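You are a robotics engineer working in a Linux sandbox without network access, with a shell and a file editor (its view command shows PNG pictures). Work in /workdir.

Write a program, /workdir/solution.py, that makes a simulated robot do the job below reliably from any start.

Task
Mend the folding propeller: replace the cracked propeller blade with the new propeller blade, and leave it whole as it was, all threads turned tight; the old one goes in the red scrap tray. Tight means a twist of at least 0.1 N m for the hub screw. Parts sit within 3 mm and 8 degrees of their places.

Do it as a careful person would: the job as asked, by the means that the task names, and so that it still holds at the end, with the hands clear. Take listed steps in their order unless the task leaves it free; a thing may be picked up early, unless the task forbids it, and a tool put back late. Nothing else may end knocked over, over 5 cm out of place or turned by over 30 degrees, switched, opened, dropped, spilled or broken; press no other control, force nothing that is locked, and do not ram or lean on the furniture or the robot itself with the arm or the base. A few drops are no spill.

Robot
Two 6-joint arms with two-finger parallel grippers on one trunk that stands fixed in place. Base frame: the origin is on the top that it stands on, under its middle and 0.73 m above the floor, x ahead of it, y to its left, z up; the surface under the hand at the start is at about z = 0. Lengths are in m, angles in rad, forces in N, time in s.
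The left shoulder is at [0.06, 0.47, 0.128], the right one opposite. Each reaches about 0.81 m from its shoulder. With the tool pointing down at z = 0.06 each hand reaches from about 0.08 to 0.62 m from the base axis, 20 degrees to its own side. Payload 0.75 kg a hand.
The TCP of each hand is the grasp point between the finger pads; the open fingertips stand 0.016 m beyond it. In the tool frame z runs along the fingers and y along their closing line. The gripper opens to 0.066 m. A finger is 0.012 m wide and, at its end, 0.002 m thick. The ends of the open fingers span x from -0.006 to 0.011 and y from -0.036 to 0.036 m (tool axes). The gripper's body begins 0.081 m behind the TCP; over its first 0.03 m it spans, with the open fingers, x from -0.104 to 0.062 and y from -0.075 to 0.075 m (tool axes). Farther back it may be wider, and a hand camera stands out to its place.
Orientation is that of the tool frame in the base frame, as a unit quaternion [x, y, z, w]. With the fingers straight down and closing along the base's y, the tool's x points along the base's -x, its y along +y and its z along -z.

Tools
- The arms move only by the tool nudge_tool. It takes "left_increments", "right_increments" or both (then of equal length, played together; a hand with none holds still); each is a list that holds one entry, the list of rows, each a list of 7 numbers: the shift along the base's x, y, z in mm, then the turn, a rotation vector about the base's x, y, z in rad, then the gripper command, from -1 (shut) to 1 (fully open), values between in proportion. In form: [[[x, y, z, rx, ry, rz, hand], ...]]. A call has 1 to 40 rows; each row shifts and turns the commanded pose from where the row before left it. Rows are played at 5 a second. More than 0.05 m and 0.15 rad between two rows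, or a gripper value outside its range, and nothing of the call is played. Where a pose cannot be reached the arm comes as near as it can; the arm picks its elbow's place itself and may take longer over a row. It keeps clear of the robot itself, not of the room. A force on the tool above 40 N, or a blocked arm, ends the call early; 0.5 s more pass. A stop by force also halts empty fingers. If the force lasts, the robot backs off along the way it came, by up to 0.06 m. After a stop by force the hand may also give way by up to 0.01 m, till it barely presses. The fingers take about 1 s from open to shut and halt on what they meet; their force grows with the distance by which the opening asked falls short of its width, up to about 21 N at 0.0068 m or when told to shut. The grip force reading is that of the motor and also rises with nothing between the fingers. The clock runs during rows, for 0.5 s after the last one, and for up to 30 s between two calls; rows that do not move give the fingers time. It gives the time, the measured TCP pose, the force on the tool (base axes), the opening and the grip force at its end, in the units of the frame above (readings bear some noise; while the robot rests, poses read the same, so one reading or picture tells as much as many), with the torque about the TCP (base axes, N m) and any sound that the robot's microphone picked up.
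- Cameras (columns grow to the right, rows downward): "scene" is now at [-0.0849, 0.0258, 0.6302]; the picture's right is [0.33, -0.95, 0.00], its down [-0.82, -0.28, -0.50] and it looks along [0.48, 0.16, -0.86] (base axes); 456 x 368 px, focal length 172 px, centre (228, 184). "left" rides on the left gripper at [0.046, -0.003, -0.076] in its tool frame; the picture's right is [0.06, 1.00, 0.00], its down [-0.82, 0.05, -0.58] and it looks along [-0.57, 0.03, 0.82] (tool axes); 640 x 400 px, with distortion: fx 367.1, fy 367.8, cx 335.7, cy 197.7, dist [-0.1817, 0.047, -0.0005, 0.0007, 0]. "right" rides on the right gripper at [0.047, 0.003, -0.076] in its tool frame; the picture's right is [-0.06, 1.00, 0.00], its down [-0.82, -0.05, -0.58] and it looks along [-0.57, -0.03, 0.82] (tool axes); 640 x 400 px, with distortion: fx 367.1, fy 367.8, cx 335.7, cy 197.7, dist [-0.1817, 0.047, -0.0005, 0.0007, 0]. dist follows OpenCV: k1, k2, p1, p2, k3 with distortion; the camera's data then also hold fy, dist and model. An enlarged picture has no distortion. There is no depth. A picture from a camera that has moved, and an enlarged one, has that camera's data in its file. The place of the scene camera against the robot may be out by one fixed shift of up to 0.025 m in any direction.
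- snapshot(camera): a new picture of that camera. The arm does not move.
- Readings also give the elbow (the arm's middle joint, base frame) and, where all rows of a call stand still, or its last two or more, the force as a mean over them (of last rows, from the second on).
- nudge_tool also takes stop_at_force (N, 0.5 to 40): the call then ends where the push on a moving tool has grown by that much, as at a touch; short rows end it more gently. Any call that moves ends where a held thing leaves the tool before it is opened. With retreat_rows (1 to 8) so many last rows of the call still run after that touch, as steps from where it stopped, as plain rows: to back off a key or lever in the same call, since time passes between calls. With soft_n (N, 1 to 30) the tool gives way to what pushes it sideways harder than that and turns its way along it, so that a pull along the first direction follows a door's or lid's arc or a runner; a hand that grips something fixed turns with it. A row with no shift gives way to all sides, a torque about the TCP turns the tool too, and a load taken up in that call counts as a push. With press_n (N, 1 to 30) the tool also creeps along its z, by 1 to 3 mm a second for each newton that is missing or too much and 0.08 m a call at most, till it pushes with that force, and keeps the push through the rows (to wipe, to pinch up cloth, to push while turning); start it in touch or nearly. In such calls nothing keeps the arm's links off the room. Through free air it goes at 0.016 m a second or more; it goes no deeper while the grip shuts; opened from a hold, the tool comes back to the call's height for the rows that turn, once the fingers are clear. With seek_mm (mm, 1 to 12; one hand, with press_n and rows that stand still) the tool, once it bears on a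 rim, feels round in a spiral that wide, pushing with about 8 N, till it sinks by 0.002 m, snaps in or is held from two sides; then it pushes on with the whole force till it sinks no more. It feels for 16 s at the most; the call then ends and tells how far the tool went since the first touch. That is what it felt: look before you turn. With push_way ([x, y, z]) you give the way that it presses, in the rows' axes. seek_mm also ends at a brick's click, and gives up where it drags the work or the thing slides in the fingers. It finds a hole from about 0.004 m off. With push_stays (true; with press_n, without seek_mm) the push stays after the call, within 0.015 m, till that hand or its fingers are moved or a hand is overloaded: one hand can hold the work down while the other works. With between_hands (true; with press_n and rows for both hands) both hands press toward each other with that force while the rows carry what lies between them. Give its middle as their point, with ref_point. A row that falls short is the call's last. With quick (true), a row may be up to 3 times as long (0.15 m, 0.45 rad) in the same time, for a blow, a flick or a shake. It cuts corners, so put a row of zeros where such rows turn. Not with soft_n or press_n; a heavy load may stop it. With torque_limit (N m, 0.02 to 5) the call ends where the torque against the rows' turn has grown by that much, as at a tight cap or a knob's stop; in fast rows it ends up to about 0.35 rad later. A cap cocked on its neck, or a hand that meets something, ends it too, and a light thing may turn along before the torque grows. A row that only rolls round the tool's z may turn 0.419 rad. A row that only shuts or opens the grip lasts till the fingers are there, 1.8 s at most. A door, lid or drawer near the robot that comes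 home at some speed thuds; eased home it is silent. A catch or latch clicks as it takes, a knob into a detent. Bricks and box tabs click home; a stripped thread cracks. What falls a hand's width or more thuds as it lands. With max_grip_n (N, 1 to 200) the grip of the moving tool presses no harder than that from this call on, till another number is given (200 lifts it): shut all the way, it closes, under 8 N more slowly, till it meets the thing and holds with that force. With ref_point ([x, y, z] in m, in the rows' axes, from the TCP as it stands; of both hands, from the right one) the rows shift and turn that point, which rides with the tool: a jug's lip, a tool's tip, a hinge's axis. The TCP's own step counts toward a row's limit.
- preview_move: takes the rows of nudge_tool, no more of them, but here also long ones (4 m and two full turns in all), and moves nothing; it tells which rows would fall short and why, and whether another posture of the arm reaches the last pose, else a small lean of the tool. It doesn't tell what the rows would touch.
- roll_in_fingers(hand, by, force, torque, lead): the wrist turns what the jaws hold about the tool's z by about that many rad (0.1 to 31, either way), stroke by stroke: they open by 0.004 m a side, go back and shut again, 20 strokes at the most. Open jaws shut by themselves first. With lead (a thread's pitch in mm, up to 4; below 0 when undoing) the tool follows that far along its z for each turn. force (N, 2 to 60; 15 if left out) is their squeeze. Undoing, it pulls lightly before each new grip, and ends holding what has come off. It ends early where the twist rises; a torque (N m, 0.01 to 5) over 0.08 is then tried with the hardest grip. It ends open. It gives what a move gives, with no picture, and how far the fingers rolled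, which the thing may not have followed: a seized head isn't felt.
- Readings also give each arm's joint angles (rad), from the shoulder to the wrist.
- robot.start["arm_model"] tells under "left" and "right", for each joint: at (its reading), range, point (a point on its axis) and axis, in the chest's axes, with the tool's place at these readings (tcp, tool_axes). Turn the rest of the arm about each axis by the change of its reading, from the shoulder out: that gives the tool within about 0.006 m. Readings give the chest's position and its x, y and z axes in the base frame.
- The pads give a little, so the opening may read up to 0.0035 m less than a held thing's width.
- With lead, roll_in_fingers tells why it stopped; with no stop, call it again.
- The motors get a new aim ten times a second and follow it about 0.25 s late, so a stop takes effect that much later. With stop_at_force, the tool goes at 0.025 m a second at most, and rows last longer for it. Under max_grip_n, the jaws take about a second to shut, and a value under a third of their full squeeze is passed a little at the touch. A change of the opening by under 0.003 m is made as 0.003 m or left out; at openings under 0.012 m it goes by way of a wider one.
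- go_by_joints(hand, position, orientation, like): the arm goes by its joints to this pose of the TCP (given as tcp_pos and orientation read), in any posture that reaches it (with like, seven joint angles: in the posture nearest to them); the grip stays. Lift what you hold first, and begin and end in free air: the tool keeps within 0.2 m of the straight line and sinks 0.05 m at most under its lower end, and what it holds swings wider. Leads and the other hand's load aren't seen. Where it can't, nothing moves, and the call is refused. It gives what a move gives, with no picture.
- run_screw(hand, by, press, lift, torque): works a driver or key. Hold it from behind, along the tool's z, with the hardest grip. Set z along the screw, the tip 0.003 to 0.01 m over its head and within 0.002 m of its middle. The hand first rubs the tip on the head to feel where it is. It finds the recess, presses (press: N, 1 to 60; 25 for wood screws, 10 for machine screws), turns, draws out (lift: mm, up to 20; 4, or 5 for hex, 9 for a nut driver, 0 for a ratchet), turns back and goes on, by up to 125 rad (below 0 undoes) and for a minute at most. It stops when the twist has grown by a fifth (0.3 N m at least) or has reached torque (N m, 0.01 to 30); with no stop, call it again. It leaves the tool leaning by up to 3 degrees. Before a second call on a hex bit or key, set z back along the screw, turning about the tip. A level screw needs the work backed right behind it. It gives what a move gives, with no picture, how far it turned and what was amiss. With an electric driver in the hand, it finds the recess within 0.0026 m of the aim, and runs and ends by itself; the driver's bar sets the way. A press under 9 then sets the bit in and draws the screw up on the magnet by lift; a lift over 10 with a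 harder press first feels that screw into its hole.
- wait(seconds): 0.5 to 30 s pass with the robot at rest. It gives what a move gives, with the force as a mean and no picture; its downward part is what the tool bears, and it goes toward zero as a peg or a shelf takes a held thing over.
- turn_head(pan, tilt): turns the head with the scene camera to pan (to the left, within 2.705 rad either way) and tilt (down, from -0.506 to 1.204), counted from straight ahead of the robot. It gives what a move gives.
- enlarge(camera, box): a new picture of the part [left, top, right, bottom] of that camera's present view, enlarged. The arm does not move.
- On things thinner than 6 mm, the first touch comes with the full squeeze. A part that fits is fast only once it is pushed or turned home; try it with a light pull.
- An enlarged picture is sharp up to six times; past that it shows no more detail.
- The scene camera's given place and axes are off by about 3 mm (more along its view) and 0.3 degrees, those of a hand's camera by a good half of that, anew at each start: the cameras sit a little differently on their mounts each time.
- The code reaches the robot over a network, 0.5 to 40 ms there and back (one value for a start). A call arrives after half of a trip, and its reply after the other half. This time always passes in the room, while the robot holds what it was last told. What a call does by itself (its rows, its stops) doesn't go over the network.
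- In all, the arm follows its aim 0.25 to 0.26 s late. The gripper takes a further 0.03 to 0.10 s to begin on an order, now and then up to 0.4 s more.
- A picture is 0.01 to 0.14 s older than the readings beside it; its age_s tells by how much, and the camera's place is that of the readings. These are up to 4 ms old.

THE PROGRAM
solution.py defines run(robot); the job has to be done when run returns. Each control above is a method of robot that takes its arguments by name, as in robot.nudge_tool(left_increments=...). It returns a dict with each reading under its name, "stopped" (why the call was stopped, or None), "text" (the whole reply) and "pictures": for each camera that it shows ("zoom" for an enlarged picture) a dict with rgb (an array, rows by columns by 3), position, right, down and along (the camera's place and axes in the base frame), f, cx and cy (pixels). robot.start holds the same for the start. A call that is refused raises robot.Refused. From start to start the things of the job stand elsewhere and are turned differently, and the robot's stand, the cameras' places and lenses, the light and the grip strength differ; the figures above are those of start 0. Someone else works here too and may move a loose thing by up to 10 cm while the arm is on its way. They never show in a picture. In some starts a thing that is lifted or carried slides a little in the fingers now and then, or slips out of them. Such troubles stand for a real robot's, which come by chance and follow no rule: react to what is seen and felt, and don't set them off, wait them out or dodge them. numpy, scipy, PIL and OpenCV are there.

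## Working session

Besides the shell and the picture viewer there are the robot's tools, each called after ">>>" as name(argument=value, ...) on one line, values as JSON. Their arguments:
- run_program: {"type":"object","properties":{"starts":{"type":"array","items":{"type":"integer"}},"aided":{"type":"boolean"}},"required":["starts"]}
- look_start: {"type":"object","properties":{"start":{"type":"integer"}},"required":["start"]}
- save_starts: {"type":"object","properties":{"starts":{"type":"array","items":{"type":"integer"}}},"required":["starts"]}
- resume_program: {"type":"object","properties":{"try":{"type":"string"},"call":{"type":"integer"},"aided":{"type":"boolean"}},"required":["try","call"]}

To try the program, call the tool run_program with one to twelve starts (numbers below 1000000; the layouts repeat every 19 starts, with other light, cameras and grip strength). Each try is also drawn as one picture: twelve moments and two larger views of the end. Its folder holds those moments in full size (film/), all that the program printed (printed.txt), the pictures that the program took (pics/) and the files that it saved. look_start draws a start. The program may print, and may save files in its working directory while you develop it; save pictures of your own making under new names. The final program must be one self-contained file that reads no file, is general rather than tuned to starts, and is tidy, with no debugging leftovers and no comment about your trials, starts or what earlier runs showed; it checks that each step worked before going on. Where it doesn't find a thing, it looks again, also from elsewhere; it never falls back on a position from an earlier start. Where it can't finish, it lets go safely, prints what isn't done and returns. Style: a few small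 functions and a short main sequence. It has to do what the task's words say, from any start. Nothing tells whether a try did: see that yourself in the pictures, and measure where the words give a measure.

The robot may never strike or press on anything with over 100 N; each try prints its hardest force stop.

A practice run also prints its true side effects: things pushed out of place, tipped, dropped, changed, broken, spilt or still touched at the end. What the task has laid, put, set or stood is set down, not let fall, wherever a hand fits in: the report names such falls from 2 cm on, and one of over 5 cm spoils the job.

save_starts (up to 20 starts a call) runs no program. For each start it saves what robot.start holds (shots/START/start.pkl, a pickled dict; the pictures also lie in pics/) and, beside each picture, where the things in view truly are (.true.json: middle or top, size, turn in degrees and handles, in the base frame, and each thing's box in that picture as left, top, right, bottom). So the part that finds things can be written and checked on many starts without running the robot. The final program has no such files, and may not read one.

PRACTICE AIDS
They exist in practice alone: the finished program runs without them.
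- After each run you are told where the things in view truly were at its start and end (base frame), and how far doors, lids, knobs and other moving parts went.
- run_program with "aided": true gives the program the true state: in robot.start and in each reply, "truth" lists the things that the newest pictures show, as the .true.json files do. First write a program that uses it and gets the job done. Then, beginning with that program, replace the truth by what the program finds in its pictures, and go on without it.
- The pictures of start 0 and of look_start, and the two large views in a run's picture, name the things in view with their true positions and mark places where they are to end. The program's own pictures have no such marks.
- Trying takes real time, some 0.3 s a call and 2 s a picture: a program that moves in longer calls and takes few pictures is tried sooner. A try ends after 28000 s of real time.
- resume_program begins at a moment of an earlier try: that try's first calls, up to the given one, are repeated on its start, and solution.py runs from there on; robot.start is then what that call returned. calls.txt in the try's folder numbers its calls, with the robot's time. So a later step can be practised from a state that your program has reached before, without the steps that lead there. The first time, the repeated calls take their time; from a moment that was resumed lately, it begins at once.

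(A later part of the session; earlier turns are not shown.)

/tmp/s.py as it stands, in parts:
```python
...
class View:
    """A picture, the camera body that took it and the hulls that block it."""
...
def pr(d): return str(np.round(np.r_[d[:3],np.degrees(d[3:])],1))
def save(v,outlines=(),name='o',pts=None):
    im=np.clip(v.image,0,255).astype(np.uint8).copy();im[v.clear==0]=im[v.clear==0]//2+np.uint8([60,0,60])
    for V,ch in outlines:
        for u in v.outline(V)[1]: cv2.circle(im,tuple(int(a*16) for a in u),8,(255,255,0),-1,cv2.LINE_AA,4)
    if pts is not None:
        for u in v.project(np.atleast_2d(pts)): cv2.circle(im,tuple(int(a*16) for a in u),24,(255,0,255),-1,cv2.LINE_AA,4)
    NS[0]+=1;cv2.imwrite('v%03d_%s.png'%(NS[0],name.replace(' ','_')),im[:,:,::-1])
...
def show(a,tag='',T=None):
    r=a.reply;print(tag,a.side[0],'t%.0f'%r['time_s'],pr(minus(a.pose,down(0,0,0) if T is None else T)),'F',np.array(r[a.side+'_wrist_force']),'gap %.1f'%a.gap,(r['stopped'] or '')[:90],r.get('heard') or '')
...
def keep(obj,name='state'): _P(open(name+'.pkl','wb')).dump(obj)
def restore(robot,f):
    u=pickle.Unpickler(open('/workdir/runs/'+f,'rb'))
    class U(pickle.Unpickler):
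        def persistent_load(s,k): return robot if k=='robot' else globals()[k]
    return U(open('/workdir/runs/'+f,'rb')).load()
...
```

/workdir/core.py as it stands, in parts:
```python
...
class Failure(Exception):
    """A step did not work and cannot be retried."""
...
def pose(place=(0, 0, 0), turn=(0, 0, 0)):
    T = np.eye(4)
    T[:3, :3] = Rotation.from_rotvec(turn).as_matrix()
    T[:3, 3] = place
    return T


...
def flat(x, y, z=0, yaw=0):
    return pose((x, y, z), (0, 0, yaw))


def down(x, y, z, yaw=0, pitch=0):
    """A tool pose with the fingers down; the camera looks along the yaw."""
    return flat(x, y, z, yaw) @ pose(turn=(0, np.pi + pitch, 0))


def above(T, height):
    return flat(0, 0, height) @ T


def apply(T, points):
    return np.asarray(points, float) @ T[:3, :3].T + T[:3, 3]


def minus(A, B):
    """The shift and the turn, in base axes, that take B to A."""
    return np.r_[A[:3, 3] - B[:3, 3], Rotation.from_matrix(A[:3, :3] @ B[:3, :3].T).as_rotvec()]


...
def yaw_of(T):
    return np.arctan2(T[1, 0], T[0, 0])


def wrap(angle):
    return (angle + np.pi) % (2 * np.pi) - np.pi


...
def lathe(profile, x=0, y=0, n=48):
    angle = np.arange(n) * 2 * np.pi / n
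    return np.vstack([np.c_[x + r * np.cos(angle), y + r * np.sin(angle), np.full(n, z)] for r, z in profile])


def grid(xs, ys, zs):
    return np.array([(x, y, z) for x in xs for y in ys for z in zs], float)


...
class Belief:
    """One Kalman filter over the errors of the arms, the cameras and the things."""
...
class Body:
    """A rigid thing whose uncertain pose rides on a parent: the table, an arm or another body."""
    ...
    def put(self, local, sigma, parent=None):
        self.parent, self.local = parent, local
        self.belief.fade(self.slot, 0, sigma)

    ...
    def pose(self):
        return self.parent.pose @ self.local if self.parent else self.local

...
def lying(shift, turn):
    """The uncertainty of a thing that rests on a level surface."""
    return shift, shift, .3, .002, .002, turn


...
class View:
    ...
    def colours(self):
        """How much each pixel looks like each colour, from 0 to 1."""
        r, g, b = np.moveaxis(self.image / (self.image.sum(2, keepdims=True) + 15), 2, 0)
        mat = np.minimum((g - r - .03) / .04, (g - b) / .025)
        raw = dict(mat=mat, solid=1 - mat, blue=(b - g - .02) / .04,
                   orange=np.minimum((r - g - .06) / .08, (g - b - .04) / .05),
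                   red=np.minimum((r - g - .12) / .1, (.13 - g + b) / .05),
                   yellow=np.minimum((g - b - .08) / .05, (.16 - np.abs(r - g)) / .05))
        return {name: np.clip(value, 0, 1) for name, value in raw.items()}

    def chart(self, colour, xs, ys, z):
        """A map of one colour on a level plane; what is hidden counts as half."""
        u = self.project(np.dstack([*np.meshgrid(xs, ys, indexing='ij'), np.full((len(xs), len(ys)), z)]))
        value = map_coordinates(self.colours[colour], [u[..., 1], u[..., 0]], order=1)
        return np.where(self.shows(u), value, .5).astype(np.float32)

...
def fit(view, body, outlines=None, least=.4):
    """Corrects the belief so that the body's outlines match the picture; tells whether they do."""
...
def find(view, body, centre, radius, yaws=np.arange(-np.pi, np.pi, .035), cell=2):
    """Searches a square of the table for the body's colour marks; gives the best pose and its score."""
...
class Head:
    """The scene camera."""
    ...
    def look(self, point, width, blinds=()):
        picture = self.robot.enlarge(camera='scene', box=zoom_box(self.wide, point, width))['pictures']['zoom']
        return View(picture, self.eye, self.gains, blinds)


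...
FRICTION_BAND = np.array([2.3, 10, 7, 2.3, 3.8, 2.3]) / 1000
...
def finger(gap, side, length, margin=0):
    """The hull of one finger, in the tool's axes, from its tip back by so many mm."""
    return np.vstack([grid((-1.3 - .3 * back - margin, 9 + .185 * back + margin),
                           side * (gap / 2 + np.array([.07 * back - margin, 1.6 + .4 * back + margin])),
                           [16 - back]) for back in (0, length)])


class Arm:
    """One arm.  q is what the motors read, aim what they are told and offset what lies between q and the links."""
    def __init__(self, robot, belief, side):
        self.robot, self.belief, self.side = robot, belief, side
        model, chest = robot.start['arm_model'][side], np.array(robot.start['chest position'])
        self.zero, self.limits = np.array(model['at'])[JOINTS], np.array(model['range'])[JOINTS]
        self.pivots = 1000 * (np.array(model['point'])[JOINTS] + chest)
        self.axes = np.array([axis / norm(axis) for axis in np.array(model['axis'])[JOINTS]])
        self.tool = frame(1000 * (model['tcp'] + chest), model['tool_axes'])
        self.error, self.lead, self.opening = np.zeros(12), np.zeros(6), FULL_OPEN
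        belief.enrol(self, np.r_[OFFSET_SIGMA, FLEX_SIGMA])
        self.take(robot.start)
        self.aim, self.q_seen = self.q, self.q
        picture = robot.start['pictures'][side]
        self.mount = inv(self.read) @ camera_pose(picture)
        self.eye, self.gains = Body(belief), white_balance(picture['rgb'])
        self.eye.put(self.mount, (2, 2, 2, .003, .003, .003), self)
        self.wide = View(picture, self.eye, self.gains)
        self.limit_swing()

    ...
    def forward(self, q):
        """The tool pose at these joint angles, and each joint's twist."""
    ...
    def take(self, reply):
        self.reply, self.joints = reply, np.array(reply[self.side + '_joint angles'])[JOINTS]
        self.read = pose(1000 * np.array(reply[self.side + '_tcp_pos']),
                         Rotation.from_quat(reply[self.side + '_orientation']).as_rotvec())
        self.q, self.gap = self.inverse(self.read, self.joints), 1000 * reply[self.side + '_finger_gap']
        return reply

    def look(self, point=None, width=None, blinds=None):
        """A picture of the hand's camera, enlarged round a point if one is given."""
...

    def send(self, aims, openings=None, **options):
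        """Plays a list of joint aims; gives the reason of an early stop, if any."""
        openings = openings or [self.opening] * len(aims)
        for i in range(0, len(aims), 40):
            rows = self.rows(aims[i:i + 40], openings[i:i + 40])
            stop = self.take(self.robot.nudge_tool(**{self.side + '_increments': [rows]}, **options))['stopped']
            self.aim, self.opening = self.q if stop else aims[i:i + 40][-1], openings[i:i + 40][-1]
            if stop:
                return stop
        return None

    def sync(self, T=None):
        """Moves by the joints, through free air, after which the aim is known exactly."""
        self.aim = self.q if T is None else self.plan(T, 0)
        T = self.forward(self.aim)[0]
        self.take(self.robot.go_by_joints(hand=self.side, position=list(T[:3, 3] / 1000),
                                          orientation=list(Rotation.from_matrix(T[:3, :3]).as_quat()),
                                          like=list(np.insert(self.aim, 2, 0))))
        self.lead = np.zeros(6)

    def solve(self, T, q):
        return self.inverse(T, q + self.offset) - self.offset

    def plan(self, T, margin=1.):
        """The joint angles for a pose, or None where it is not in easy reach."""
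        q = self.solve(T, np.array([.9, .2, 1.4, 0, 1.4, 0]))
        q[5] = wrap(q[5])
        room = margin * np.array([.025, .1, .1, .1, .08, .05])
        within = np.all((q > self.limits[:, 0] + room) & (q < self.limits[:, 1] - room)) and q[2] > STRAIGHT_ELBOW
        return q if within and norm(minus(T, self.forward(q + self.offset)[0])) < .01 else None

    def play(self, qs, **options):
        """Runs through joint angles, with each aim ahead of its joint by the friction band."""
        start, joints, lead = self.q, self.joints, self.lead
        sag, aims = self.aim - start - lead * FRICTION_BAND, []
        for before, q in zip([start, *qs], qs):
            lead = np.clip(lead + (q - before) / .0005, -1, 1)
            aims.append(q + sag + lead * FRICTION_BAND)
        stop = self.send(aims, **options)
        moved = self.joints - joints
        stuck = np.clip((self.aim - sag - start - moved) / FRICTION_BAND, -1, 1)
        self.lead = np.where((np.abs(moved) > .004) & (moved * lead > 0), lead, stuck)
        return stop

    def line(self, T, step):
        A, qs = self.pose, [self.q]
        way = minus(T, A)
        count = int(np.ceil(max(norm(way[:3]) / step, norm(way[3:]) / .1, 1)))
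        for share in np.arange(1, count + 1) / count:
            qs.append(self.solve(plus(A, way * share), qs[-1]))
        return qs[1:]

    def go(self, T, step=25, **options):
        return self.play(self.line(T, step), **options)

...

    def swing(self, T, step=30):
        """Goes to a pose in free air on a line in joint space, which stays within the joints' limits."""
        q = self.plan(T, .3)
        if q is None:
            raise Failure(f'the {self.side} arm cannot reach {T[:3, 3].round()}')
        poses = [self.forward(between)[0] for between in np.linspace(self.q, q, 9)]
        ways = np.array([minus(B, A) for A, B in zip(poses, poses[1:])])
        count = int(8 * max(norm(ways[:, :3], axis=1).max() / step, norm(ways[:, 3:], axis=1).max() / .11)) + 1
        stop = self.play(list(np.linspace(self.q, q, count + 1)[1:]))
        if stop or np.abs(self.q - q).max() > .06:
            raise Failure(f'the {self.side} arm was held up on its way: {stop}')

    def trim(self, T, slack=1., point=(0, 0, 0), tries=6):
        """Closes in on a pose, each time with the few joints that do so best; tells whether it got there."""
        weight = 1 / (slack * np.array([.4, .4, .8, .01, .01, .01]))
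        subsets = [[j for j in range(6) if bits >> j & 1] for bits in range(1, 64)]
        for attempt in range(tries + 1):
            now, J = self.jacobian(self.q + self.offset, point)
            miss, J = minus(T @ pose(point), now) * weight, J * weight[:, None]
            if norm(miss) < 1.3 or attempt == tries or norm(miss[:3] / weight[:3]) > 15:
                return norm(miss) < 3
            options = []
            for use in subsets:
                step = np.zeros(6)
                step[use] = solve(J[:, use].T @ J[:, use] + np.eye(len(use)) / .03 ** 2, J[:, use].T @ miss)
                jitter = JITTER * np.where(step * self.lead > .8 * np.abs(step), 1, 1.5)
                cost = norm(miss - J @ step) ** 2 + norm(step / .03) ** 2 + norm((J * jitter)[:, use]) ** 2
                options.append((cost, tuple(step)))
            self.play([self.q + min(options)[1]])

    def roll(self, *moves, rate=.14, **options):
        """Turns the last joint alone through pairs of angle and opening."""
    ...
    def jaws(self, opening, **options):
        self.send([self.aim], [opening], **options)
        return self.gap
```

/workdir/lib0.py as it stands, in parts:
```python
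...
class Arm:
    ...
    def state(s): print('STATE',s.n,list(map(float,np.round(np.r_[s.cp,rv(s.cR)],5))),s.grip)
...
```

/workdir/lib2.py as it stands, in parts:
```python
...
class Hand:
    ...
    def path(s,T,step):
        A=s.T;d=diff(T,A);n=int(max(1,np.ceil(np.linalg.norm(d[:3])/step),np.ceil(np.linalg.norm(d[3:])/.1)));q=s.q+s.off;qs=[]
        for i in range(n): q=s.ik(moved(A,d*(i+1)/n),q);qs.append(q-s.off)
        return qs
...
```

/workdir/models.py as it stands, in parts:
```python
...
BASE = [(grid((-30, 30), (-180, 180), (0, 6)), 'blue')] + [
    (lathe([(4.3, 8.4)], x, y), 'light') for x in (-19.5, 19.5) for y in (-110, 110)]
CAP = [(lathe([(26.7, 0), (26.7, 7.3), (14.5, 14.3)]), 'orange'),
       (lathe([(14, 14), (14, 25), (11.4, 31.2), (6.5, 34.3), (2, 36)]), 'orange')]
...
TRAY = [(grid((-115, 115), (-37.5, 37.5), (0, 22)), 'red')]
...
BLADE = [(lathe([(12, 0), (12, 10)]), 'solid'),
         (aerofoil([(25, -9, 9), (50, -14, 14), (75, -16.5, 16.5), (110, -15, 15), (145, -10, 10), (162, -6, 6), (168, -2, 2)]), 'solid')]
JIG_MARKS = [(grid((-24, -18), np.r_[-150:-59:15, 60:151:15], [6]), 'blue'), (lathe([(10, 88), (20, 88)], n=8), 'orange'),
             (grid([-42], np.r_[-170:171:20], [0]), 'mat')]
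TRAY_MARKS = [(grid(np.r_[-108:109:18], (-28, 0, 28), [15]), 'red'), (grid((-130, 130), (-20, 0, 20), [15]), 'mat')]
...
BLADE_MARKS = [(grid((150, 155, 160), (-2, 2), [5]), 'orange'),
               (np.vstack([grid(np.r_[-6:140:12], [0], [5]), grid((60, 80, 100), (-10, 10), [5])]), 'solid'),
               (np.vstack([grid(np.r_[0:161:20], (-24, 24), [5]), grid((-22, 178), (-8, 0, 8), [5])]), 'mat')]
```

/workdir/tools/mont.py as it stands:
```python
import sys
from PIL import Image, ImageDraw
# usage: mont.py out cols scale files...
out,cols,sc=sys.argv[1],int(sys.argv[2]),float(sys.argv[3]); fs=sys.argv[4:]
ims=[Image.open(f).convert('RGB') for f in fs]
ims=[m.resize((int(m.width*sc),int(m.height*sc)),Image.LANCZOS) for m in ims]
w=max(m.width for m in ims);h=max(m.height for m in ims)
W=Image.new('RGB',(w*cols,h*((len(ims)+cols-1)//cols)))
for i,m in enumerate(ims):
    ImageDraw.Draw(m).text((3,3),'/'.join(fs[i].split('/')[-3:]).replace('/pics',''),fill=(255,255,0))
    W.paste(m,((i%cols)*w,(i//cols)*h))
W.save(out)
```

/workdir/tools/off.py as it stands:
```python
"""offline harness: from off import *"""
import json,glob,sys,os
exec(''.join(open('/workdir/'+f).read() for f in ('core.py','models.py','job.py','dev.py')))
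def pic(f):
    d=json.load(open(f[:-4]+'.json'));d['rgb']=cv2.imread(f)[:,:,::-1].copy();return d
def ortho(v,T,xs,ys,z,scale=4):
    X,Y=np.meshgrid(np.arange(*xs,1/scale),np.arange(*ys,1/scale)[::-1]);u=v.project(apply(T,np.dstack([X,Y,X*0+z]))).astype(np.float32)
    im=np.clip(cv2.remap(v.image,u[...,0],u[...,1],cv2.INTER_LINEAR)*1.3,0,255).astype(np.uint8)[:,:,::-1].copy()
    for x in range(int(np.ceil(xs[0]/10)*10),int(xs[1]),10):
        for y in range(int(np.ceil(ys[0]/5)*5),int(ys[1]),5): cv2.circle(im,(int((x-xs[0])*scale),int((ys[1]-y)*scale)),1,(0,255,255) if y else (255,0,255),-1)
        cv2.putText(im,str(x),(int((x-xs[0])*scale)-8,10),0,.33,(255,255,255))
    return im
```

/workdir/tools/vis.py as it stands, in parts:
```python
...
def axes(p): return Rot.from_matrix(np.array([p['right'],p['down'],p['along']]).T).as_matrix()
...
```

```bash
cd /workdir && python3 - <<'EOF'
s=open('core.py').read()
old=s[s.index("    def send(self"):s.index("    def sync(self")]
new='''    def send(self, aims, openings=None, **options):
        """Plays a list of joint aims; gives the reason of an early stop, if any."""
        openings, slip = openings or [self.opening] * len(aims), self.aim - self.joints
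        for i in range(0, len(aims), 40):
            rows = self.rows(aims[i:i + 40], openings[i:i + 40])
            stop = self.take(self.robot.nudge_tool(**{self.side + '_increments': [rows]}, **options))['stopped']
            self.aim, self.opening = aims[i:i + 40][-1], openings[i:i + 40][-1]
            if stop:
                self.aim, self.lead, self.lost = self.q, np.zeros(6), True
                return stop
        self.lead = np.clip(self.lead + (self.aim - self.joints - slip) / FRICTION_BAND, -1, 1)
        return None

'''
s=s.replace(old,new)
s=s.replace("        self.lead = np.zeros(6)\n\n    def solve","        self.lead, self.lost = np.zeros(6), False\n\n    def solve")
s=s.replace("self.aim, self.q_seen = self.q, self.q","self.aim, self.q_seen, self.lost = self.q, self.q, True")
old=s[s.index("        stop = self.send(aims, **options)\n        moved"):s.index("    def line(self")]
new='''        stop = self.send(aims, **options)
        moved = self.joints - joints
        self.lead = np.where((np.abs(moved) > .004) & (moved * lead > 0), lead, self.lead)
        return stop

    def relax(self):
        """Takes the lead off the aims, so that the joints do not creep."""
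        self.send([self.aim - self.lead * FRICTION_BAND])

'''
s=s.replace(old,new)
old=s[s.index("    def swing(self"):s.index("    def trim(self")]
new='''    def swing(self, T, step=30):
        """Goes to a pose in free air, at an even height and within the joints' limits."""
        q, height = self.plan(T, .3), self.pose[2, 3]
        if q is None:
            raise Failure(f'the {self.side} arm cannot reach {T[:3, 3].round()}')
        poses = [self.forward(between)[0] for between in np.linspace(self.q, q, 9)]
        ways = np.array([minus(B, A) for A, B in zip(poses, poses[1:])])
        count = int(8 * max(norm(ways[:, :3], axis=1).max() / step, norm(ways[:, 3:], axis=1).max() / .11)) + 1
        qs = []
        for between, z in zip(np.linspace(self.q, q, count + 1), np.linspace(height, T[2, 3], count + 1)):
            there = self.forward(between + self.offset)[0]
            qs.append(self.solve(above(there, max(z - there[2, 3], 0)), between))
        stop = self.play(qs[1:])
        if stop or np.abs(self.q - q).max() > .06:
            raise Failure(f'the {self.side} arm was held up on its way: {stop}')

'''
s=s.replace(old,new)
open('core.py','w').write(s)
EOF
cat >> models.py <<'EOF'
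CAP_MARKS = [(lathe([(10, 10), (20, 10)], n=12), 'orange'), (lathe([(42, 0)], n=16), 'mat')]
PLATE_MARKS = [(lathe([(10, 4), (22, 4)], n=12), 'grey'), (lathe([(34, 2)], n=16), 'mat')]
PLATE = [(lathe([(27, 0), (27, 3.3), (26.3, 4)]), 'any'), (lathe([(7.5, 4), (7.5, 15.5)]), 'any')]
SCREW = [(lathe([(5.25, 0), (5.25, 2.7), (4.4, 4)]), 'any')]
EOF
python3 - <<'EOF'
s=open('/workdir/core.py').read()
s=s.replace("raw = dict(mat=mat, solid=1 - mat, blue=(b - g - .02) / .04,","raw = dict(mat=mat, solid=1 - mat, blue=(b - g - .02) / .04, grey=(.07 - np.abs(r - g)) / .03,")
open('/workdir/core.py','w').write(s)
EOF
cat > job.py <<'EOF'


# ---------------------------------------------------------------- the bench

SAFE_Z = 155
PARKED = dict(left=down(300, 330, 220, -.5), right=down(300, -330, 220, .5))
TABLE_MIDDLE = np.array([250, -30, 0])


class Bench:
    """The robot's parts and the things of the job."""

    def __init__(self, robot):
        self.robot, self.belief = robot, Belief()
        self.left, self.right = (Arm(robot, self.belief, side) for side in ('left', 'right'))
        self.head = Head(robot, self.belief)
        self.jig = Body(self.belief, 'jig', BASE, JIG_MARKS)
        self.tray = Body(self.belief, 'scrap tray', TRAY, TRAY_MARKS)
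        self.cap = Body(self.belief, 'spinner cap', CAP, CAP_MARKS)
        self.plate = Body(self.belief, 'hub plate', PLATE, PLATE_MARKS)
        self.screws = [Body(self.belief, 'hub screw', SCREW) for _ in range(2)]
        self.new = Body(self.belief, 'new blade', BLADE, BLADE_MARKS)
        self.old = Body(self.belief, 'cracked blade', BLADE, BLADE_MARKS[1:])


def calibrate_fingers(arm):
    """Finds where the camera sits relative to the fingertips."""
    fingers = Body(arm.belief, 'fingers', [(finger(arm.gap, side, 50), 'dark') for side in (-1, 1)])
    fingers.put(pose(), np.zeros(6), arm)
    return fit(arm.look(apply(arm.pose, (2, 0, 14)), 105, blinds=()), fingers)


def rise(arm):
    if arm.pose[2, 3] < SAFE_Z - 15:
        arm.go(above(arm.pose, SAFE_Z - arm.pose[2, 3]))
    if arm.lost:
        arm.sync()


def overhead(T):
    return above(T, max(SAFE_Z - T[2, 3], 0))


def travel(arm, T):
    """Takes the hand over everything on the bench to above a pose."""
    rise(arm)
    arm.swing(overhead(T))


def middle(thing, outlines):
    points = np.vstack([hull for hull, _ in outlines])
    return apply(thing.pose, (points.min(0) + points.max(0)) / 2)


def sight(arm, thing, outlines=None, width=None, least=.3):
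    outlines = outlines or thing.outlines
    return fit(arm.look(middle(thing, outlines), width) if width else arm.look(), thing, outlines, least)


def close_in(arm, thing, goal, heights, outlines=None, width=None, slack=1.):
    """Goes down to a pose that is given in the thing's axes, looking at the thing on the way."""
    for height in heights:
        arm.go(above(thing.pose @ goal, height))
        if not sight(arm, thing, outlines, width, .25):
            return False
    arm.go(thing.pose @ goal, 8)
    return arm.trim(thing.pose @ goal, slack)


def attach(thing, arm, sigma):
    thing.put(inv(arm.pose) @ thing.pose, sigma, arm)


def detach(thing):
    thing.put(flat(*thing.pose[:2, 3], 0, yaw_of(thing.pose)), lying(3, .05))


def survey(bench):
    head, jig = bench.head, bench.jig
    for arm in (bench.left, bench.right):
        calibrate_fingers(arm)
        travel(arm, PARKED[arm.side])
    view = head.look(TABLE_MIDDLE, 900)
    place, score = find(view, jig, TABLE_MIDDLE, 370)
    jig.put(flat(*place[:2, 3], 0, wrap(2 * yaw_of(place)) / 2), lying(30, .06))
    capped = BASE + [(hull + (0, 0, 75), channel) for hull, channel in CAP]
    fit(head.look(place[:3, 3], 450), jig, capped)
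    for thing in (bench.tray, bench.new):
        place, score = find(view, thing, TABLE_MIDDLE, 370)
        thing.put(place, lying(10, .06))
        fit(head.look(place[:3, 3], 380), thing, least=.25)
    arm = bench.right
    for hover in (down(-90, -110, 170, .6, -.2), down(-25, 0, 170), down(-20, 10, 150, -.5)):
        arm.swing(jig.pose @ hover)
        fit(arm.look(), jig, capped)
    bench.cap.put(pose((0, 0, 75)), np.zeros(6), jig)
    bench.plate.put(pose((0, 0, 72)), (.1, .1, .1, 0, 0, .01), jig)
    for screw, y in zip(bench.screws, (-18, 18)):
        screw.put(pose((0, y, 4)), np.zeros(6), bench.plate)
    return view


def clearance(view, cell=4):
    """For each spot of the table, how far it is from anything that is not bare mat."""
    xs, ys = np.arange(-100, 600, cell), np.arange(-520, 520, cell)
    bare = cv2.medianBlur((view.chart('mat', xs, ys, 0) > .55).astype(np.uint8), 3)
    room = cv2.distanceTransform(np.pad(bare, 1), cv2.DIST_L2, 5)[1:-1, 1:-1] * cell
    return lambda p: map_coordinates(room, [(p[..., 0] - xs[0]) / cell, (p[..., 1] - ys[0]) / cell], order=1)


def parking_spot(bench, room, taken):
    """A bare spot for a round part, in easy reach of the right arm and out of the left one's."""
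    arm, spots = bench.right, grid(np.arange(100, 560, 10), np.arange(-480, -130, 10), [0])
    merit = np.minimum(room(spots), 60) - .04 * np.abs(norm(spots[:, :2] - arm.pivots[0, :2], axis=1) - 380)
    for other, distance in [(bench.jig.pose, 150), *((spot, 100) for spot in taken)]:
        merit[norm(spots - other[:3, 3], axis=1) < distance] = 0
    merit[norm(spots[:, :2] - arm.pivots[0, :2], axis=1) < 280] = 0
    for i in np.argsort(-merit)[:60]:
        if merit[i] > 30 and all(arm.plan(down(*spots[i, :2], z)) is not None for z in (15, SAFE_Z)):
            return pose(spots[i])
    raise Failure('there is no room to put the parts down')


def set_down(arm, thing, place, opening):
    """Carries a held thing to a place on a level surface and lets go of it there."""
    hand = lambda height: above(place, height) @ inv(thing.local)
    travel(arm, hand(0))
    arm.go(hand(14))
    arm.trim(hand(10), 2.5, tries=2)
    arm.go(hand(-1), 3)
    arm.relax()
    arm.jaws(opening)
    detach(thing)
    rise(arm)


# ---------------------------------------------------------------- the screws

SWEEP, SCREW_GAP, THREAD = .55, 18, 6.5
ON_PLATE = 19.2


def screw_grip(screw, height):
    """The tool's pose at the middle of a stroke, in the plate's axes."""
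    y = screw.local[1, 3]
    return down(0, y, ON_PLATE + height, -np.sign(y) * np.pi / 2) @ pose((1.5, 0, 0))


def stroke_ends(arm, T):
    angle = arm.plan(T, 0)[5]
    return np.clip([-SWEEP, SWEEP], arm.limits[5, 0] + .06 - angle, arm.limits[5, 1] - .06 - angle)


def reach_screw(bench, screw, height):
    arm, plate = bench.right, bench.plate
    grip = screw_grip(screw, height)
    arm.jaws(SCREW_GAP)
    travel(arm, plate.pose @ grip)
    sight(arm, bench.jig, BASE + placed_in(bench.jig, plate))
    return close_in(arm, plate, grip, (25, 10), hub_outlines(bench), 75, .8)


def placed_in(parent, *things):
    return [(apply(inv(parent.pose) @ thing.pose, hull), channel) for thing in things for hull, channel in thing.outlines]


def hub_outlines(bench):
    return placed_in(bench.plate, bench.plate, *bench.screws) + [(lathe([(3, 16), (3, 26)]), 'any')]


def strokes(bench, screw, way, height, count):
    """Rolls the head between the fingers, clockwise if the way is positive; gives the turns that the hand made."""
    arm, T = bench.right, bench.plate.pose @ screw_grip(screw, height)
    first, last = stroke_ends(arm, T)[::way]
    start = T @ pose(turn=(0, 0, first))
    if norm(minus(start, arm.pose) * [1, 1, 1, 20, 20, 20]) > 1.3:
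        arm.go(start)
        arm.relax()
    sweep = last - first
    arm.roll(*[(0, 0), (sweep, 0), (0, 0), (0, SCREW_GAP), (-sweep, SCREW_GAP), (0, SCREW_GAP)] * count, rate=.4)
    return count * abs(sweep) / (2 * np.pi)


def head_height(bench, screw):
    """How far a screw's head stands above the plate."""
    arm, y = bench.right, screw.local[1, 3]
    view = arm.look(apply(bench.plate.pose, (0, y, 8)), 60)
    fit(view, bench.plate, least=.2)
    screw.put(screw.local, (.15, .15, 3, 0, 0, 0), bench.plate)
    fit(view, screw, least=.2)
    return screw.local[2, 3] - 4


def undo(bench, screw):
    """Runs a screw out of its thread; it stays standing in the plate."""
    reach_screw(bench, screw, 1)
    turns = strokes(bench, screw, -1, -1, 4)
    while turns < THREAD + 1:
        turns += strokes(bench, screw, -1, max(min(turns, THREAD) - 2, .5), 4)
        HOOK(screw, turns)
    screw.local[2, 3] = 4 + THREAD
    print('height', head_height(bench, screw))
EOF
cat > e.py <<'EOF'
def st(robot,name='hub screw'):
    return [(np.round(np.array(a['centre'])*1e3).astype(int).tolist(),int(a['yaw']),a['tilt']) for a in robot.snapshot(camera='right').get('truth',[]) if name in a['name']]
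def run(robot):
    global HOOK
    import time;t0=time.time()
    LOUD[0]=0
    b=Bench(robot);R=b.right;cap=b.cap;plate=b.plate
    def HOOK(s,t):
        if int(t*10)%20<7: print('  %.1f'%t,pr(minus(R.pose,plate.pose@screw_grip(s,0))),st(robot))
    room=clearance(survey(b));sc=parking_spot(b,room,[]);sp=parking_spot(b,room,[sc]);print('spots',sc[:2,3],sp[:2,3],'real',int(time.time()-t0))
    R.opening=44;travel(R,cap.pose@down(0,0,33));print(close_in(R,cap,down(0,0,33),(35,15),width=110))
    R.jaws(0);attach(cap,R,(1,1,1,.02,.02,.02));R.go(above(R.pose,45),5);sight(R,cap,width=110)
    set_down(R,cap,sc,44);LOUD[0]=1
    for s in b.screws: undo(b,s);print('real',int(time.time()-t0),R.reply['time_s'])
    G=down(0,0,22,np.pi/2)@pose((-1.5,0,0));R.jaws(24);travel(R,plate.pose@G);print(close_in(R,plate,G,(30,14),hub_outlines(b),80))
    R.jaws(0);show(R,'shut',plate.pose@G);keep(b,'shut')
    attach(plate,R,(.7,.7,1,.02,.02,.03));R.go(above(R.pose,15),3);show(R,'up');print(st(robot,'hub'));save(R.look(middle(plate,PLATE),90))
    R.go(above(R.pose,25),4);show(R,'up');print(st(robot,'hub'))
    for s in b.screws: s.local[2,3]=4
    sight(R,plate,hub_outlines(b)[:-1],90)
    set_down(R,plate,sp@flat(0,0,0,0),24);print(st(robot,'hub'));sight(R,plate,width=110)
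    travel(R,b.jig.pose@down(0,-18,80,-np.pi/2));save(R.look());save(R.look(apply(b.jig.pose,(0,0,70)),90));save(R.look(apply(b.jig.pose,(0,-160,70)),90))
    print('real',int(time.time()-t0),R.reply['time_s']);keep(b)
EOF
./mk; python3 -c "import solution"
```

```text
(no output)
```

>>> run_program(starts=[10,0,3], aided=true)

```text
start 10: the program ran to its end; ended at 395 s after 178 calls; force stops 0; side effects: none; picture: runs/065_start10/film.png
truly, at the start (base frame, m): propeller blade middle [0.305, -0.004, 0.067], turned 90.0 degrees; propeller blade middle [0.228, 0.184, 0.005], turned 71.0 degrees; hub plate middle [0.305, -0.1, 0.08], turned -90.0 degrees; spinner cap middle [0.305, -0.1, 0.094], turned -90.0 degrees; cracked propeller blade middle [0.305, -0.196, 0.067], turned -90.0 degrees; scrap top [0.42, 0.12, 0.004], turned -90.0 degrees; red scrap tray middle [0.42, 0.12, 0.011], turned -90.0 degrees; screw block middle [0.4, -0.156, 0.004], turned -108.0 degrees; cross screwdriver middle [0.143, -0.237, 0.015], turned 109.0 degrees; propeller leaflet middle [0.583, -0.066, 0.133], turned -89.0 degrees; camera lens middle [0.41, 0.355, 0.015], turned -90.0 degrees; lens cap middle [0.225, 0.355, 0.006], turned -90.0 degrees; gimbal yoke middle [0.57, -0.43, 0.033], turned -92.0 degrees
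truly, at the end (base frame, m): propeller blade middle [0.305, -0.004, 0.067], turned 90.0 degrees; propeller blade middle [0.228, 0.184, 0.005], turned 71.0 degrees; hub plate middle [0.416, -0.447, 0.008], turned -90.0 degrees; spinner cap middle [0.415, -0.347, 0.018], turned -90.0 degrees; cracked propeller blade middle [0.305, -0.196, 0.067], turned -90.0 degrees; scrap top [0.42, 0.12, 0.004], turned -90.0 degrees; screw block middle [0.4, -0.156, 0.004], turned -108.0 degrees; lens cap middle [0.225, 0.355, 0.006], turned -90.0 degrees; camera lens middle [0.41, 0.355, 0.015], turned -90.0 degrees; large silver thumb nut middle [0.225, 0.43, 0.007], turned -90.0 degrees; cross screwdriver middle [0.143, -0.237, 0.015], turned 109.0 degrees; survey camera middle [0.41, 0.465, 0.022], turned -90.0 degrees; pan motor middle [0.225, 0.505, 0.01], turned -90.0 degrees; propeller leaflet middle [0.583, -0.066, 0.133], turned -89.0 degrees; red scrap tray middle [0.42, 0.12, 0.011], turned -90.0 degrees; gimbal mounting plate middle [0.31, 0.63, 0.024], turned -90.0 degrees
it3 hub plate True 192 277 rel [-0.6 -0.6  0.1  0.1 -0.1  0.1] at [ 309.3 -101.7   72.     0.    -0.     0.2]
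  2.1 [ -0.3   1.6   1.    0.2  -0.1 -31.3] [([305, -82, 73], -90, 0), ([305, -118, 75], -81, 0)]
  4.2 [  0.3   0.5   1.3   0.2  -0.1 -31.2] [([305, -82, 73], -90, 0), ([305, -118, 77], -70, 0)]
  6.3 [  0.6   0.4   3.8   0.2  -0.1 -31.7] [([305, -82, 73], -90, 0), ([305, -118, 79], -61, 0)]
  fit4 hub plate True 122 133 rel [-0.2 -0.   0.3 -0.  -0.  -0. ] at [ 309.3 -101.8   72.     0.    -0.1    0.2]
  fit5 hub screw True 50 71 rel [-0.1 -0.6  0.8 -0.   0.1 -0.1] at [ 309.4 -119.8   81.3    0.    -0.     0.2]
height 5.34128081556301
real 189 182.2
  fit6 jig True 112 190 rel [-2.4 -0.3  0.8 -0.  -0.3 -0.2] at [ 309.6 -102.6    0.     0.    -0.1    0.2]
  fit7 hub plate True 216 294 rel [ 0.5 -0.1 -0.5  0.1  0.1  0. ] at [ 309.5 -102.4   72.     0.    -0.1    0.3]
  fit8 hub plate True 202 279 rel [ 0.2  0.1 -0.1  0.   0.   0. ] at [ 309.5 -102.3   72.     0.    -0.1    0.3]
  2.4 [  0.8  -0.3   1.5   0.1   0.  -22. ] [([305, -82, 75], -7, 0), ([305, -118, 79], 50, 0)]
  4.2 [  1.2   0.8   1.6   0.2  -0.2 -22.4] [([305, -82, 76], -115, 0), ([305, -118, 79], 50, 0)]
  6.6 [  0.8  -0.1   4.7   0.2   0.1 -22.2] [([305, -82, 79], -19, 0), ([305, -118, 79], 50, 0)]
  fit9 hub plate True 115 122 rel [ 0.2  0.   0.7 -0.1  0.   0. ] at [ 309.4 -102.4   72.     0.    -0.1    0.3]
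  fit10 hub screw True 55 70 rel [-0.1 -1.4  1.9  0.   0.  -0. ] at [309.3 -84.3  80.    0.   -0.1   0.3]
height 4.012009116515886
real 474 354.3
  fit11 hub plate True 233 380 rel [-1.1  0.   0.3 -0.1 -0.1 -0.1] at [ 309.3 -102.3   72.     0.    -0.1    0.3]
  fit12 hub plate True 214 353 rel [-0.3 -0.1  0.1 -0.  -0.  -0. ] at [ 309.3 -102.4   72.     0.    -0.1    0.3]
True
shut r t373 [0.5 0.1 0.1 0.6 0.1 0. ] F [ 3.4  5.6 -0.3] gap 13.7  
up r t374 [ 309.  -101.   107.6    0.5   -0.7   90.5] F [ 1.4  2.  -8.6] gap 13.7  
[([305, -100, 94], -91, 0), ([305, -82, 87], 56, 0), ([305, -118, 87], 50, 0)]
up r t376 [ 308.3 -101.8  133.2    0.4   -0.4   90.5] F [ 0.2  1.6 -7.3] gap 13.7  
[([304, -101, 120], -91, 0), ([304, -83, 112], 56, 0), ([304, -119, 112], 50, 0)]
  fit14 hub plate True 197 254 rel [-0.6 -0.6 -0.9 -0.6  0.1  0. ] at [ 308.7 -103.3  111.1    0.5    0.1    0.5]
[([416, -447, 8], -90, 0), ([416, -429, 8], 56, 0), ([416, -465, 8], 50, 0)]
  fit15 hub plate True 196 229 rel [ 0.1  2.4  1.2 -0.1  0.  -0.1] at [ 419.7 -449.1    0.     0.     0.    -0.1]
real 521 394.4

start 0: the program crashed; ended at 175 s after 92 calls; force stops 0; side effects: none; picture: runs/065_start0/film.png
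truly, at the start (base frame, m): propeller blade middle [0.305, 0.096, 0.067], turned 90.0 degrees; propeller blade middle [0.125, 0.093, 0.005], turned -66.0 degrees; hub plate middle [0.305, 0.0, 0.08], turned -90.0 degrees; spinner cap middle [0.305, 0.0, 0.094], turned -90.0 degrees; cracked propeller blade middle [0.305, -0.096, 0.067], turned -90.0 degrees; scrap top [0.42, 0.22, 0.004], turned -90.0 degrees; red scrap tray middle [0.42, 0.22, 0.011], turned -90.0 degrees; screw block middle [0.43, 0.017, 0.004], turned -120.0 degrees; propeller leaflet middle [0.589, 0.02, 0.133], turned -89.0 degrees; cross screwdriver middle [0.115, -0.178, 0.015], turned 106.0 degrees; gimbal yoke middle [0.57, -0.33, 0.033], turned -92.0 degrees; camera lens middle [0.41, 0.455, 0.015], turned -90.0 degrees; lens cap middle [0.225, 0.455, 0.006], turned -90.0 degrees
truly, at the end (base frame, m): propeller blade middle [0.305, 0.096, 0.067], turned 90.0 degrees; propeller blade middle [0.125, 0.093, 0.005], turned -66.0 degrees; hub plate middle [0.305, 0.0, 0.08], turned -90.0 degrees; hub screw middle [0.305, -0.018, 0.079], turned 54.0 degrees; spinner cap middle [0.407, -0.292, 0.018], turned -89.0 degrees; cracked propeller blade middle [0.305, -0.096, 0.067], turned -90.0 degrees; scrap top [0.42, 0.22, 0.004], turned -90.0 degrees; screw block middle [0.43, 0.017, 0.004], turned -120.0 degrees; lens cap middle [0.225, 0.455, 0.006], turned -90.0 degrees; camera lens middle [0.41, 0.455, 0.015], turned -90.0 degrees; red scrap tray middle [0.42, 0.22, 0.011], turned -90.0 degrees; propeller leaflet middle [0.589, 0.02, 0.133], turned -89.0 degrees; cross screwdriver middle [0.115, -0.178, 0.015], turned 106.0 degrees; large silver thumb nut middle [0.225, 0.53,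 0.007], turned -90.0 degrees; survey camera middle [0.41, 0.565, 0.022], turned -90.0 degrees; pan motor middle [0.225, 0.605, 0.01], turned -90.0 degrees
spots [ 400. -300.] [ 430. -400.] real 34
True
  !! right t23.1  pop
  fit1 jig True 97 184 rel [-0.6  0.8  0.5 -0.1  0.2  0.1] at [306.6  -4.9   0.1   0.   -0.   -0.4]
  fit2 hub plate True 198 283 rel [-1.1 -0.2  0.3 -0.  -0.1  0. ] at [306.3  -5.   72.1   0.   -0.1  -0.5]
  fit3 hub plate True 188 273 rel [-0.3 -0.1  0.   0.  -0.   0. ] at [306.3  -5.   72.1   0.   -0.1  -0.5]
  2.1 [ -0.3  -0.6   0.    0.1   0.2 -31.5] [([305, 18, 73], -90, 0), ([305, -18, 75], -85, 0)]
  4.2 [ -0.7   0.2   1.2   0.3   0.2 -31.5] [([305, 18, 73], -90, 0), ([305, -18, 77], -68, 0)]
  6.3 [  0.9   0.6   4.5   0.2   0.1 -31.5] [([305, 18, 73], -90, 0), ([305, -18, 79], -54, 0)]
  fit4 hub plate True 121 137 rel [-0.8 -0.6  0.3  0.1 -0.1 -0. ] at [306.1  -5.   72.1   0.   -0.1  -0.5]
  fit5 hub screw True 56 72 rel [ 0.  -0.3  0.4 -0.  -0.   0. ] at [305.9 -23.   82.1   0.   -0.1  -0.5]
height 6.04616316309907
real 180 172.7
Traceback (most recent call last):
  File "solution.py", line 888, in run
    for s in b.screws: undo(b,s);print('real',int(time.time()-t0),R.reply['time_s'])
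                       ~~~~^^^^^
  File "solution.py", line 826, in undo
    reach_screw(bench, screw, 1)
    ~~~~~~~~~~~^^^^^^^^^^^^^^^^^
  File "solution.py", line 788, in reach_screw
    travel(arm, plate.pose @ grip)
    ~~~~~~^^^^^^^^^^^^^^^^^^^^^^^^
  File "solution.py", line 677, in travel
    arm.swing(overhead(T))
    ~~~~~~~~~^^^^^^^^^^^^^
  File "solution.py", line 546, in swing
    raise Failure(f'the {self.side} arm cannot reach {T[:3, 3].round()}')
<run_path>.Failure: the right arm cannot reach [306.  14. 155.]

start 3: the program ran to its end; ended at 407 s after 174 calls; force stops 0; side effects: none; picture: runs/065_start3/film.png
truly, at the start (base frame, m): propeller blade middle [0.255, 0.046, 0.067], turned 90.0 degrees; propeller blade middle [0.19, 0.233, 0.005], turned -125.0 degrees; hub plate middle [0.255, -0.05, 0.08], turned -90.0 degrees; spinner cap middle [0.255, -0.05, 0.094], turned -90.0 degrees; cracked propeller blade middle [0.255, -0.146, 0.067], turned -90.0 degrees; scrap top [0.347, 0.028, 0.004], turned -89.0 degrees; propeller leaflet middle [0.519, 0.016, 0.133], turned -92.0 degrees; red scrap tray middle [0.347, 0.028, 0.011], turned -89.0 degrees; screw block middle [0.347, -0.211, 0.004], turned -62.0 degrees; cross screwdriver middle [0.115, -0.156, 0.015], turned 61.0 degrees; camera lens middle [0.36, 0.405, 0.015], turned -90.0 degrees; gimbal yoke middle [0.52, -0.38, 0.033], turned -92.0 degrees; lens cap middle [0.175, 0.405, 0.006], turned -90.0 degrees
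truly, at the end (base frame, m): propeller blade middle [0.255, 0.046, 0.067], turned 90.0 degrees; propeller blade middle [0.19, 0.233, 0.005], turned -125.0 degrees; hub plate middle [0.436, -0.397, 0.008], turned -92.0 degrees; spinner cap middle [0.405, -0.298, 0.018], turned -90.0 degrees; cracked propeller blade middle [0.255, -0.146, 0.067], turned -90.0 degrees; scrap top [0.347, 0.028, 0.004], turned -89.0 degrees; red scrap tray middle [0.347, 0.028, 0.011], turned -89.0 degrees; cross screwdriver middle [0.115, -0.156, 0.015], turned 61.0 degrees; camera lens middle [0.36, 0.405, 0.015], turned -90.0 degrees; screw block middle [0.347, -0.211, 0.004], turned -62.0 degrees; lens cap middle [0.175, 0.405, 0.006], turned -90.0 degrees; survey camera middle [0.36, 0.515, 0.022], turned -90.0 degrees; propeller leaflet middle [0.519, 0.016, 0.133], turned -92.0 degrees; large silver thumb nut middle [0.175, 0.48, 0.007], turned -90.0 degrees; pan motor middle [0.175, 0.555, 0.01], turned -90.0 degrees; gimbal mounting plate middle [0.26, 0.68, 0.024], turned -90.0 degrees
 1.    0.4  -0.1 -31.4] [([255, -32, 73], -90, 0), ([255, -68, 77], -47, 0)]
  6.3 [ -0.8  -0.4   3.6   0.1   0.1 -31.4] [([255, -32, 73], -90, 0), ([255, -68, 79], -28, 0)]
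  fit4 hub plate True 126 137 rel [-0.4 -0.6  0.2  0.1 -0.1 -0. ] at [255.1 -49.7  72.1  -0.   -0.    0.1]
  fit5 hub screw True 54 71 rel [ 0.  -1.   1.3 -0.  -0.   0. ] at [255.  -67.7  80.9  -0.   -0.    0.1]
height 4.82405816605676
real 183 177.1
  fit6 jig True 112 188 rel [-1.4 -0.8  0.5  0.  -0.3 -0.1] at [255.4 -50.    0.1  -0.   -0.    0.1]
  fit7 hub plate True 186 297 rel [ 0.4 -0.4  0.3 -0.   0.   0. ] at [255.3 -50.   72.1  -0.   -0.    0.1]
  fit8 hub plate True 163 279 rel [-0.1  0.3 -0.4  0.   0.  -0. ] at [255.3 -49.9  72.1  -0.   -0.    0.1]
  2.1 [  1.1  -0.5   0.5  -0.1  -0.2 -14.9] [([255, -32, 74], 178, 0), ([255, -68, 79], 121, 0)]
  2.6 [  1.8  -0.8   0.4  -0.1  -0.4 -15.3] [([255, -32, 75], -3, 0), ([255, -68, 79], 121, 0)]
  4.1 [ -0.2  -0.2   1.9  -0.    0.1 -14.5] [([255, -32, 76], 162, 0), ([255, -68, 79], 121, 0)]
  4.6 [ -0.3   0.2   2.   -0.    0.1 -14.5] [([255, -32, 77], -22, 0), ([255, -68, 79], 121, 0)]
  6.2 [  0.3   0.5   4.2  -0.1  -0.1 -14.7] [([255, -32, 78], 149, 0), ([255, -68, 79], 121, 0)]
  6.7 [  0.7   1.    4.3   0.1  -0.1 -14.8] [([255, -32, 79], -36, 0), ([255, -68, 79], 121, 0)]
  fit9 hub plate True 72 82 rel [-0.6 -0.5 -0.3  0.1 -0.  -0.1] at [255.4 -50.   72.1  -0.   -0.    0.1]
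  fit10 hub screw True 52 70 rel [ 0.1 -0.9  1.3 -0.  -0.   0.1] at [255.5 -32.   81.   -0.   -0.    0.1]
height 4.933589347870518
real 483 369.4
  fit11 hub plate True 221 372 rel [-1.1  0.1 -0.2 -0.  -0.1 -0. ] at [255.2 -49.9  72.1  -0.   -0.    0. ]
  fit12 hub plate True 197 348 rel [-0.2 -0.1 -0.   0.  -0.   0. ] at [255.2 -49.9  72.1  -0.   -0.    0. ]
True
shut r t385 [ 0.3 -0.1 -0.3  0.3 -0.2  0. ] F [ 3.3  7.5 -0.9] gap 13.7  
up r t387 [255.3 -48.  109.1   0.2  -0.5  90. ] F [ 0.6  1.9 -7.6] gap 13.7  
[([255, -49, 96], -92, 0), ([255, -31, 88], -36, 0), ([255, -68, 88], 121, 0)]
up r t389 [255.3 -48.2 134.5   0.2  -0.7  90.2] F [ 1.4  1.6 -5.8] gap 13.7  
[([255, -50, 121], -92, 0), ([255, -32, 114], -35, 0), ([255, -68, 114], 121, 0)]
  fit14 hub plate True 184 253 rel [-0.4 -0.8 -0.5 -0.7  0.5 -0.5] at [256.3 -49.4 113.    0.9  -0.    0.8]
[([436, -397, 8], -92, 0), ([436, -379, 8], -36, 0), ([434, -416, 8], 120, 0)]
  fit15 hub plate True 217 227 rel [-1.1  0.7 -0.1 -0.1 -0.1  0. ] at [ 430.9 -400.3    0.     0.     0.    -0. ]
real 529 406.9
```

```bash
cd /workdir; cd runs/065_start10; ls v*; python3 ../../tools/mont.py /tmp/m.png 3 0.8 v005* v010* v013* v014* v015* v016* v017* v018*
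```

```text
v001_jig.png
v002_hub_plate.png
v003_hub_plate.png
v004_hub_plate.png
v005_hub_screw.png
v006_jig.png
v007_hub_plate.png
v008_hub_plate.png
v009_hub_plate.png
v010_hub_screw.png
v011_hub_plate.png
v012_hub_plate.png
v013_o.png
v014_hub_plate.png
v015_hub_plate.png
v016_o.png
v017_o.png
v018_o.png
```

View /tmp/m.png

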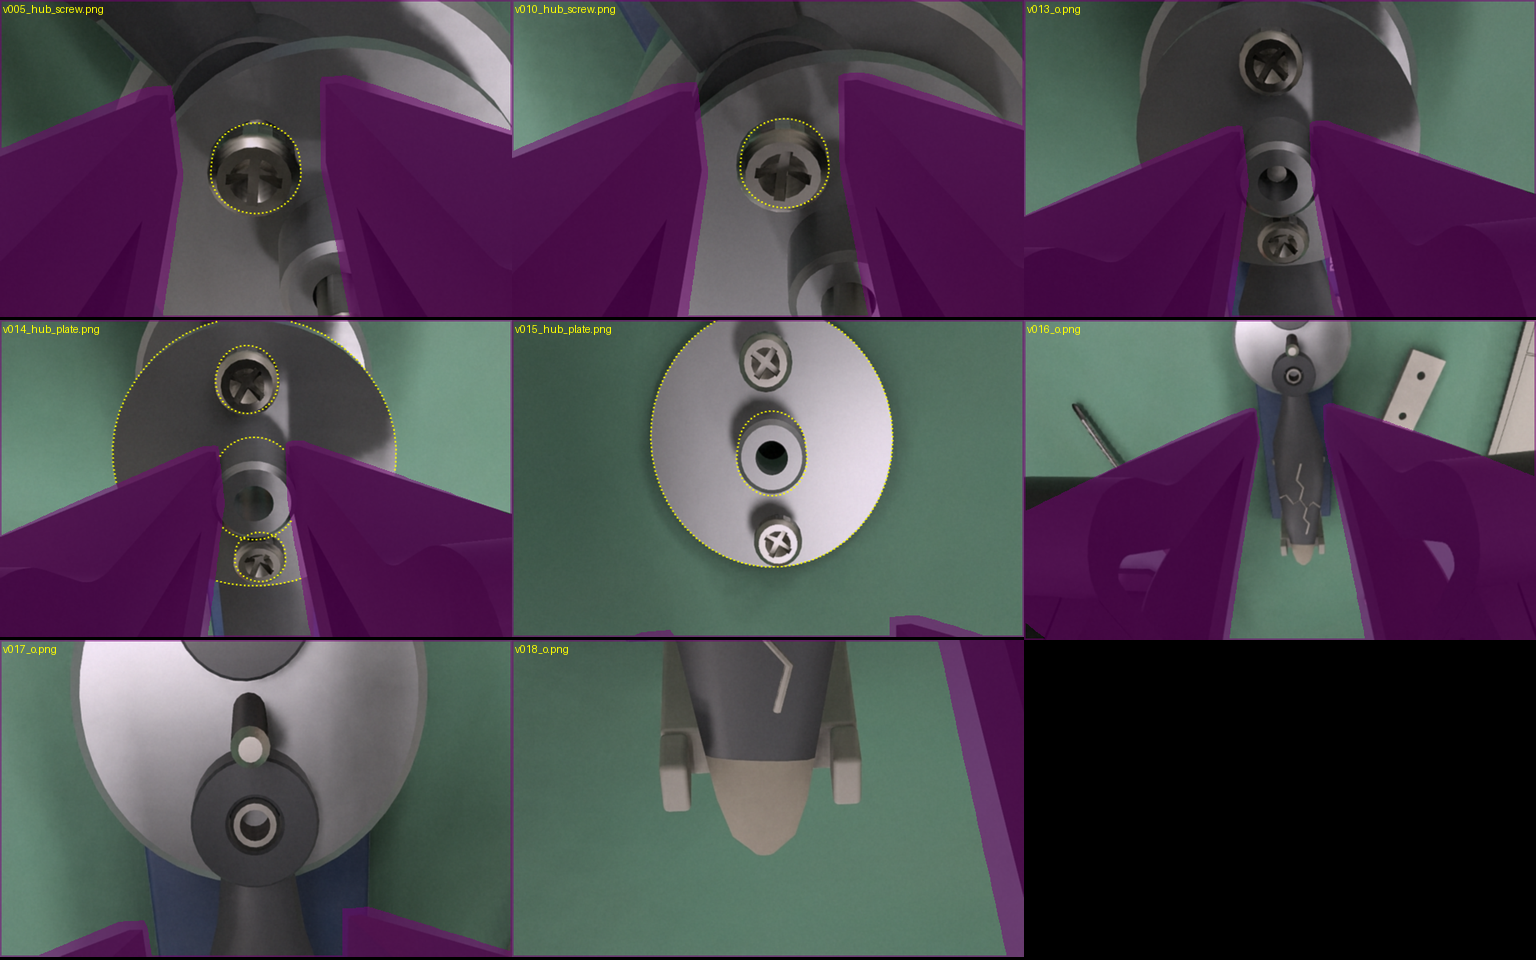

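```bash
cd /workdir && ls runs/065_start10/pics | grep png | tail -4; cat > /tmp/a.py <<'EOF'
import sys;sys.path.insert(0,'/workdir/tools')
from off import *
import off
b=restore(None,'065_start10/state.pkl');R=b.right;J=b.jig
fs=sorted(glob.glob('/workdir/runs/065_start10/pics/*.png'))[-3:]
vs=[View(pic(f),R.eye,R.gains) for f in fs]
MOT=[(lathe([(32.5,53),(32.5,59),(31,62)]),'light'),(lathe([(3,62),(3,98),(2,99)]),'dark'),(lathe([(12,62),(12,72)],0,-18),'dark'),(lathe([(12,62),(12,72)],0,18),'dark')]
os.chdir('/tmp')
fit(vs[1],J,MOT[1:],.2)
T=J.pose@flat(0,0,0,-np.pi/2)
ims=[ortho(vs[1],T,(-20,45),(-40,40),z,8) for z in (72,62,99)]
cv2.imwrite('/tmp/m.png',np.hstack(ims))
a=ortho(vs[0],T,(0,200),(-25,25),67,7);c=ortho(vs[2],T,(130,200),(-25,25),67,7);d=ortho(vs[2],T,(130,200),(-25,25),75,7)
cv2.imwrite('/tmp/m2.png',np.vstack([a,np.pad(np.hstack([c,d]),((0,0),(0,a.shape[1]-2*c.shape[1]),(0,0)))]))
EOF
python3 /tmp/a.py
```

```text
204_zoom.png
207_right.png
208_zoom.png
209_zoom.png
  fit1 jig True 162 193 rel [-1.7 -0.8  0.8 -0.1 -0.2 -0.1] at [ 310.3 -103.2   -0.    -0.    -0.1    0.2]
```

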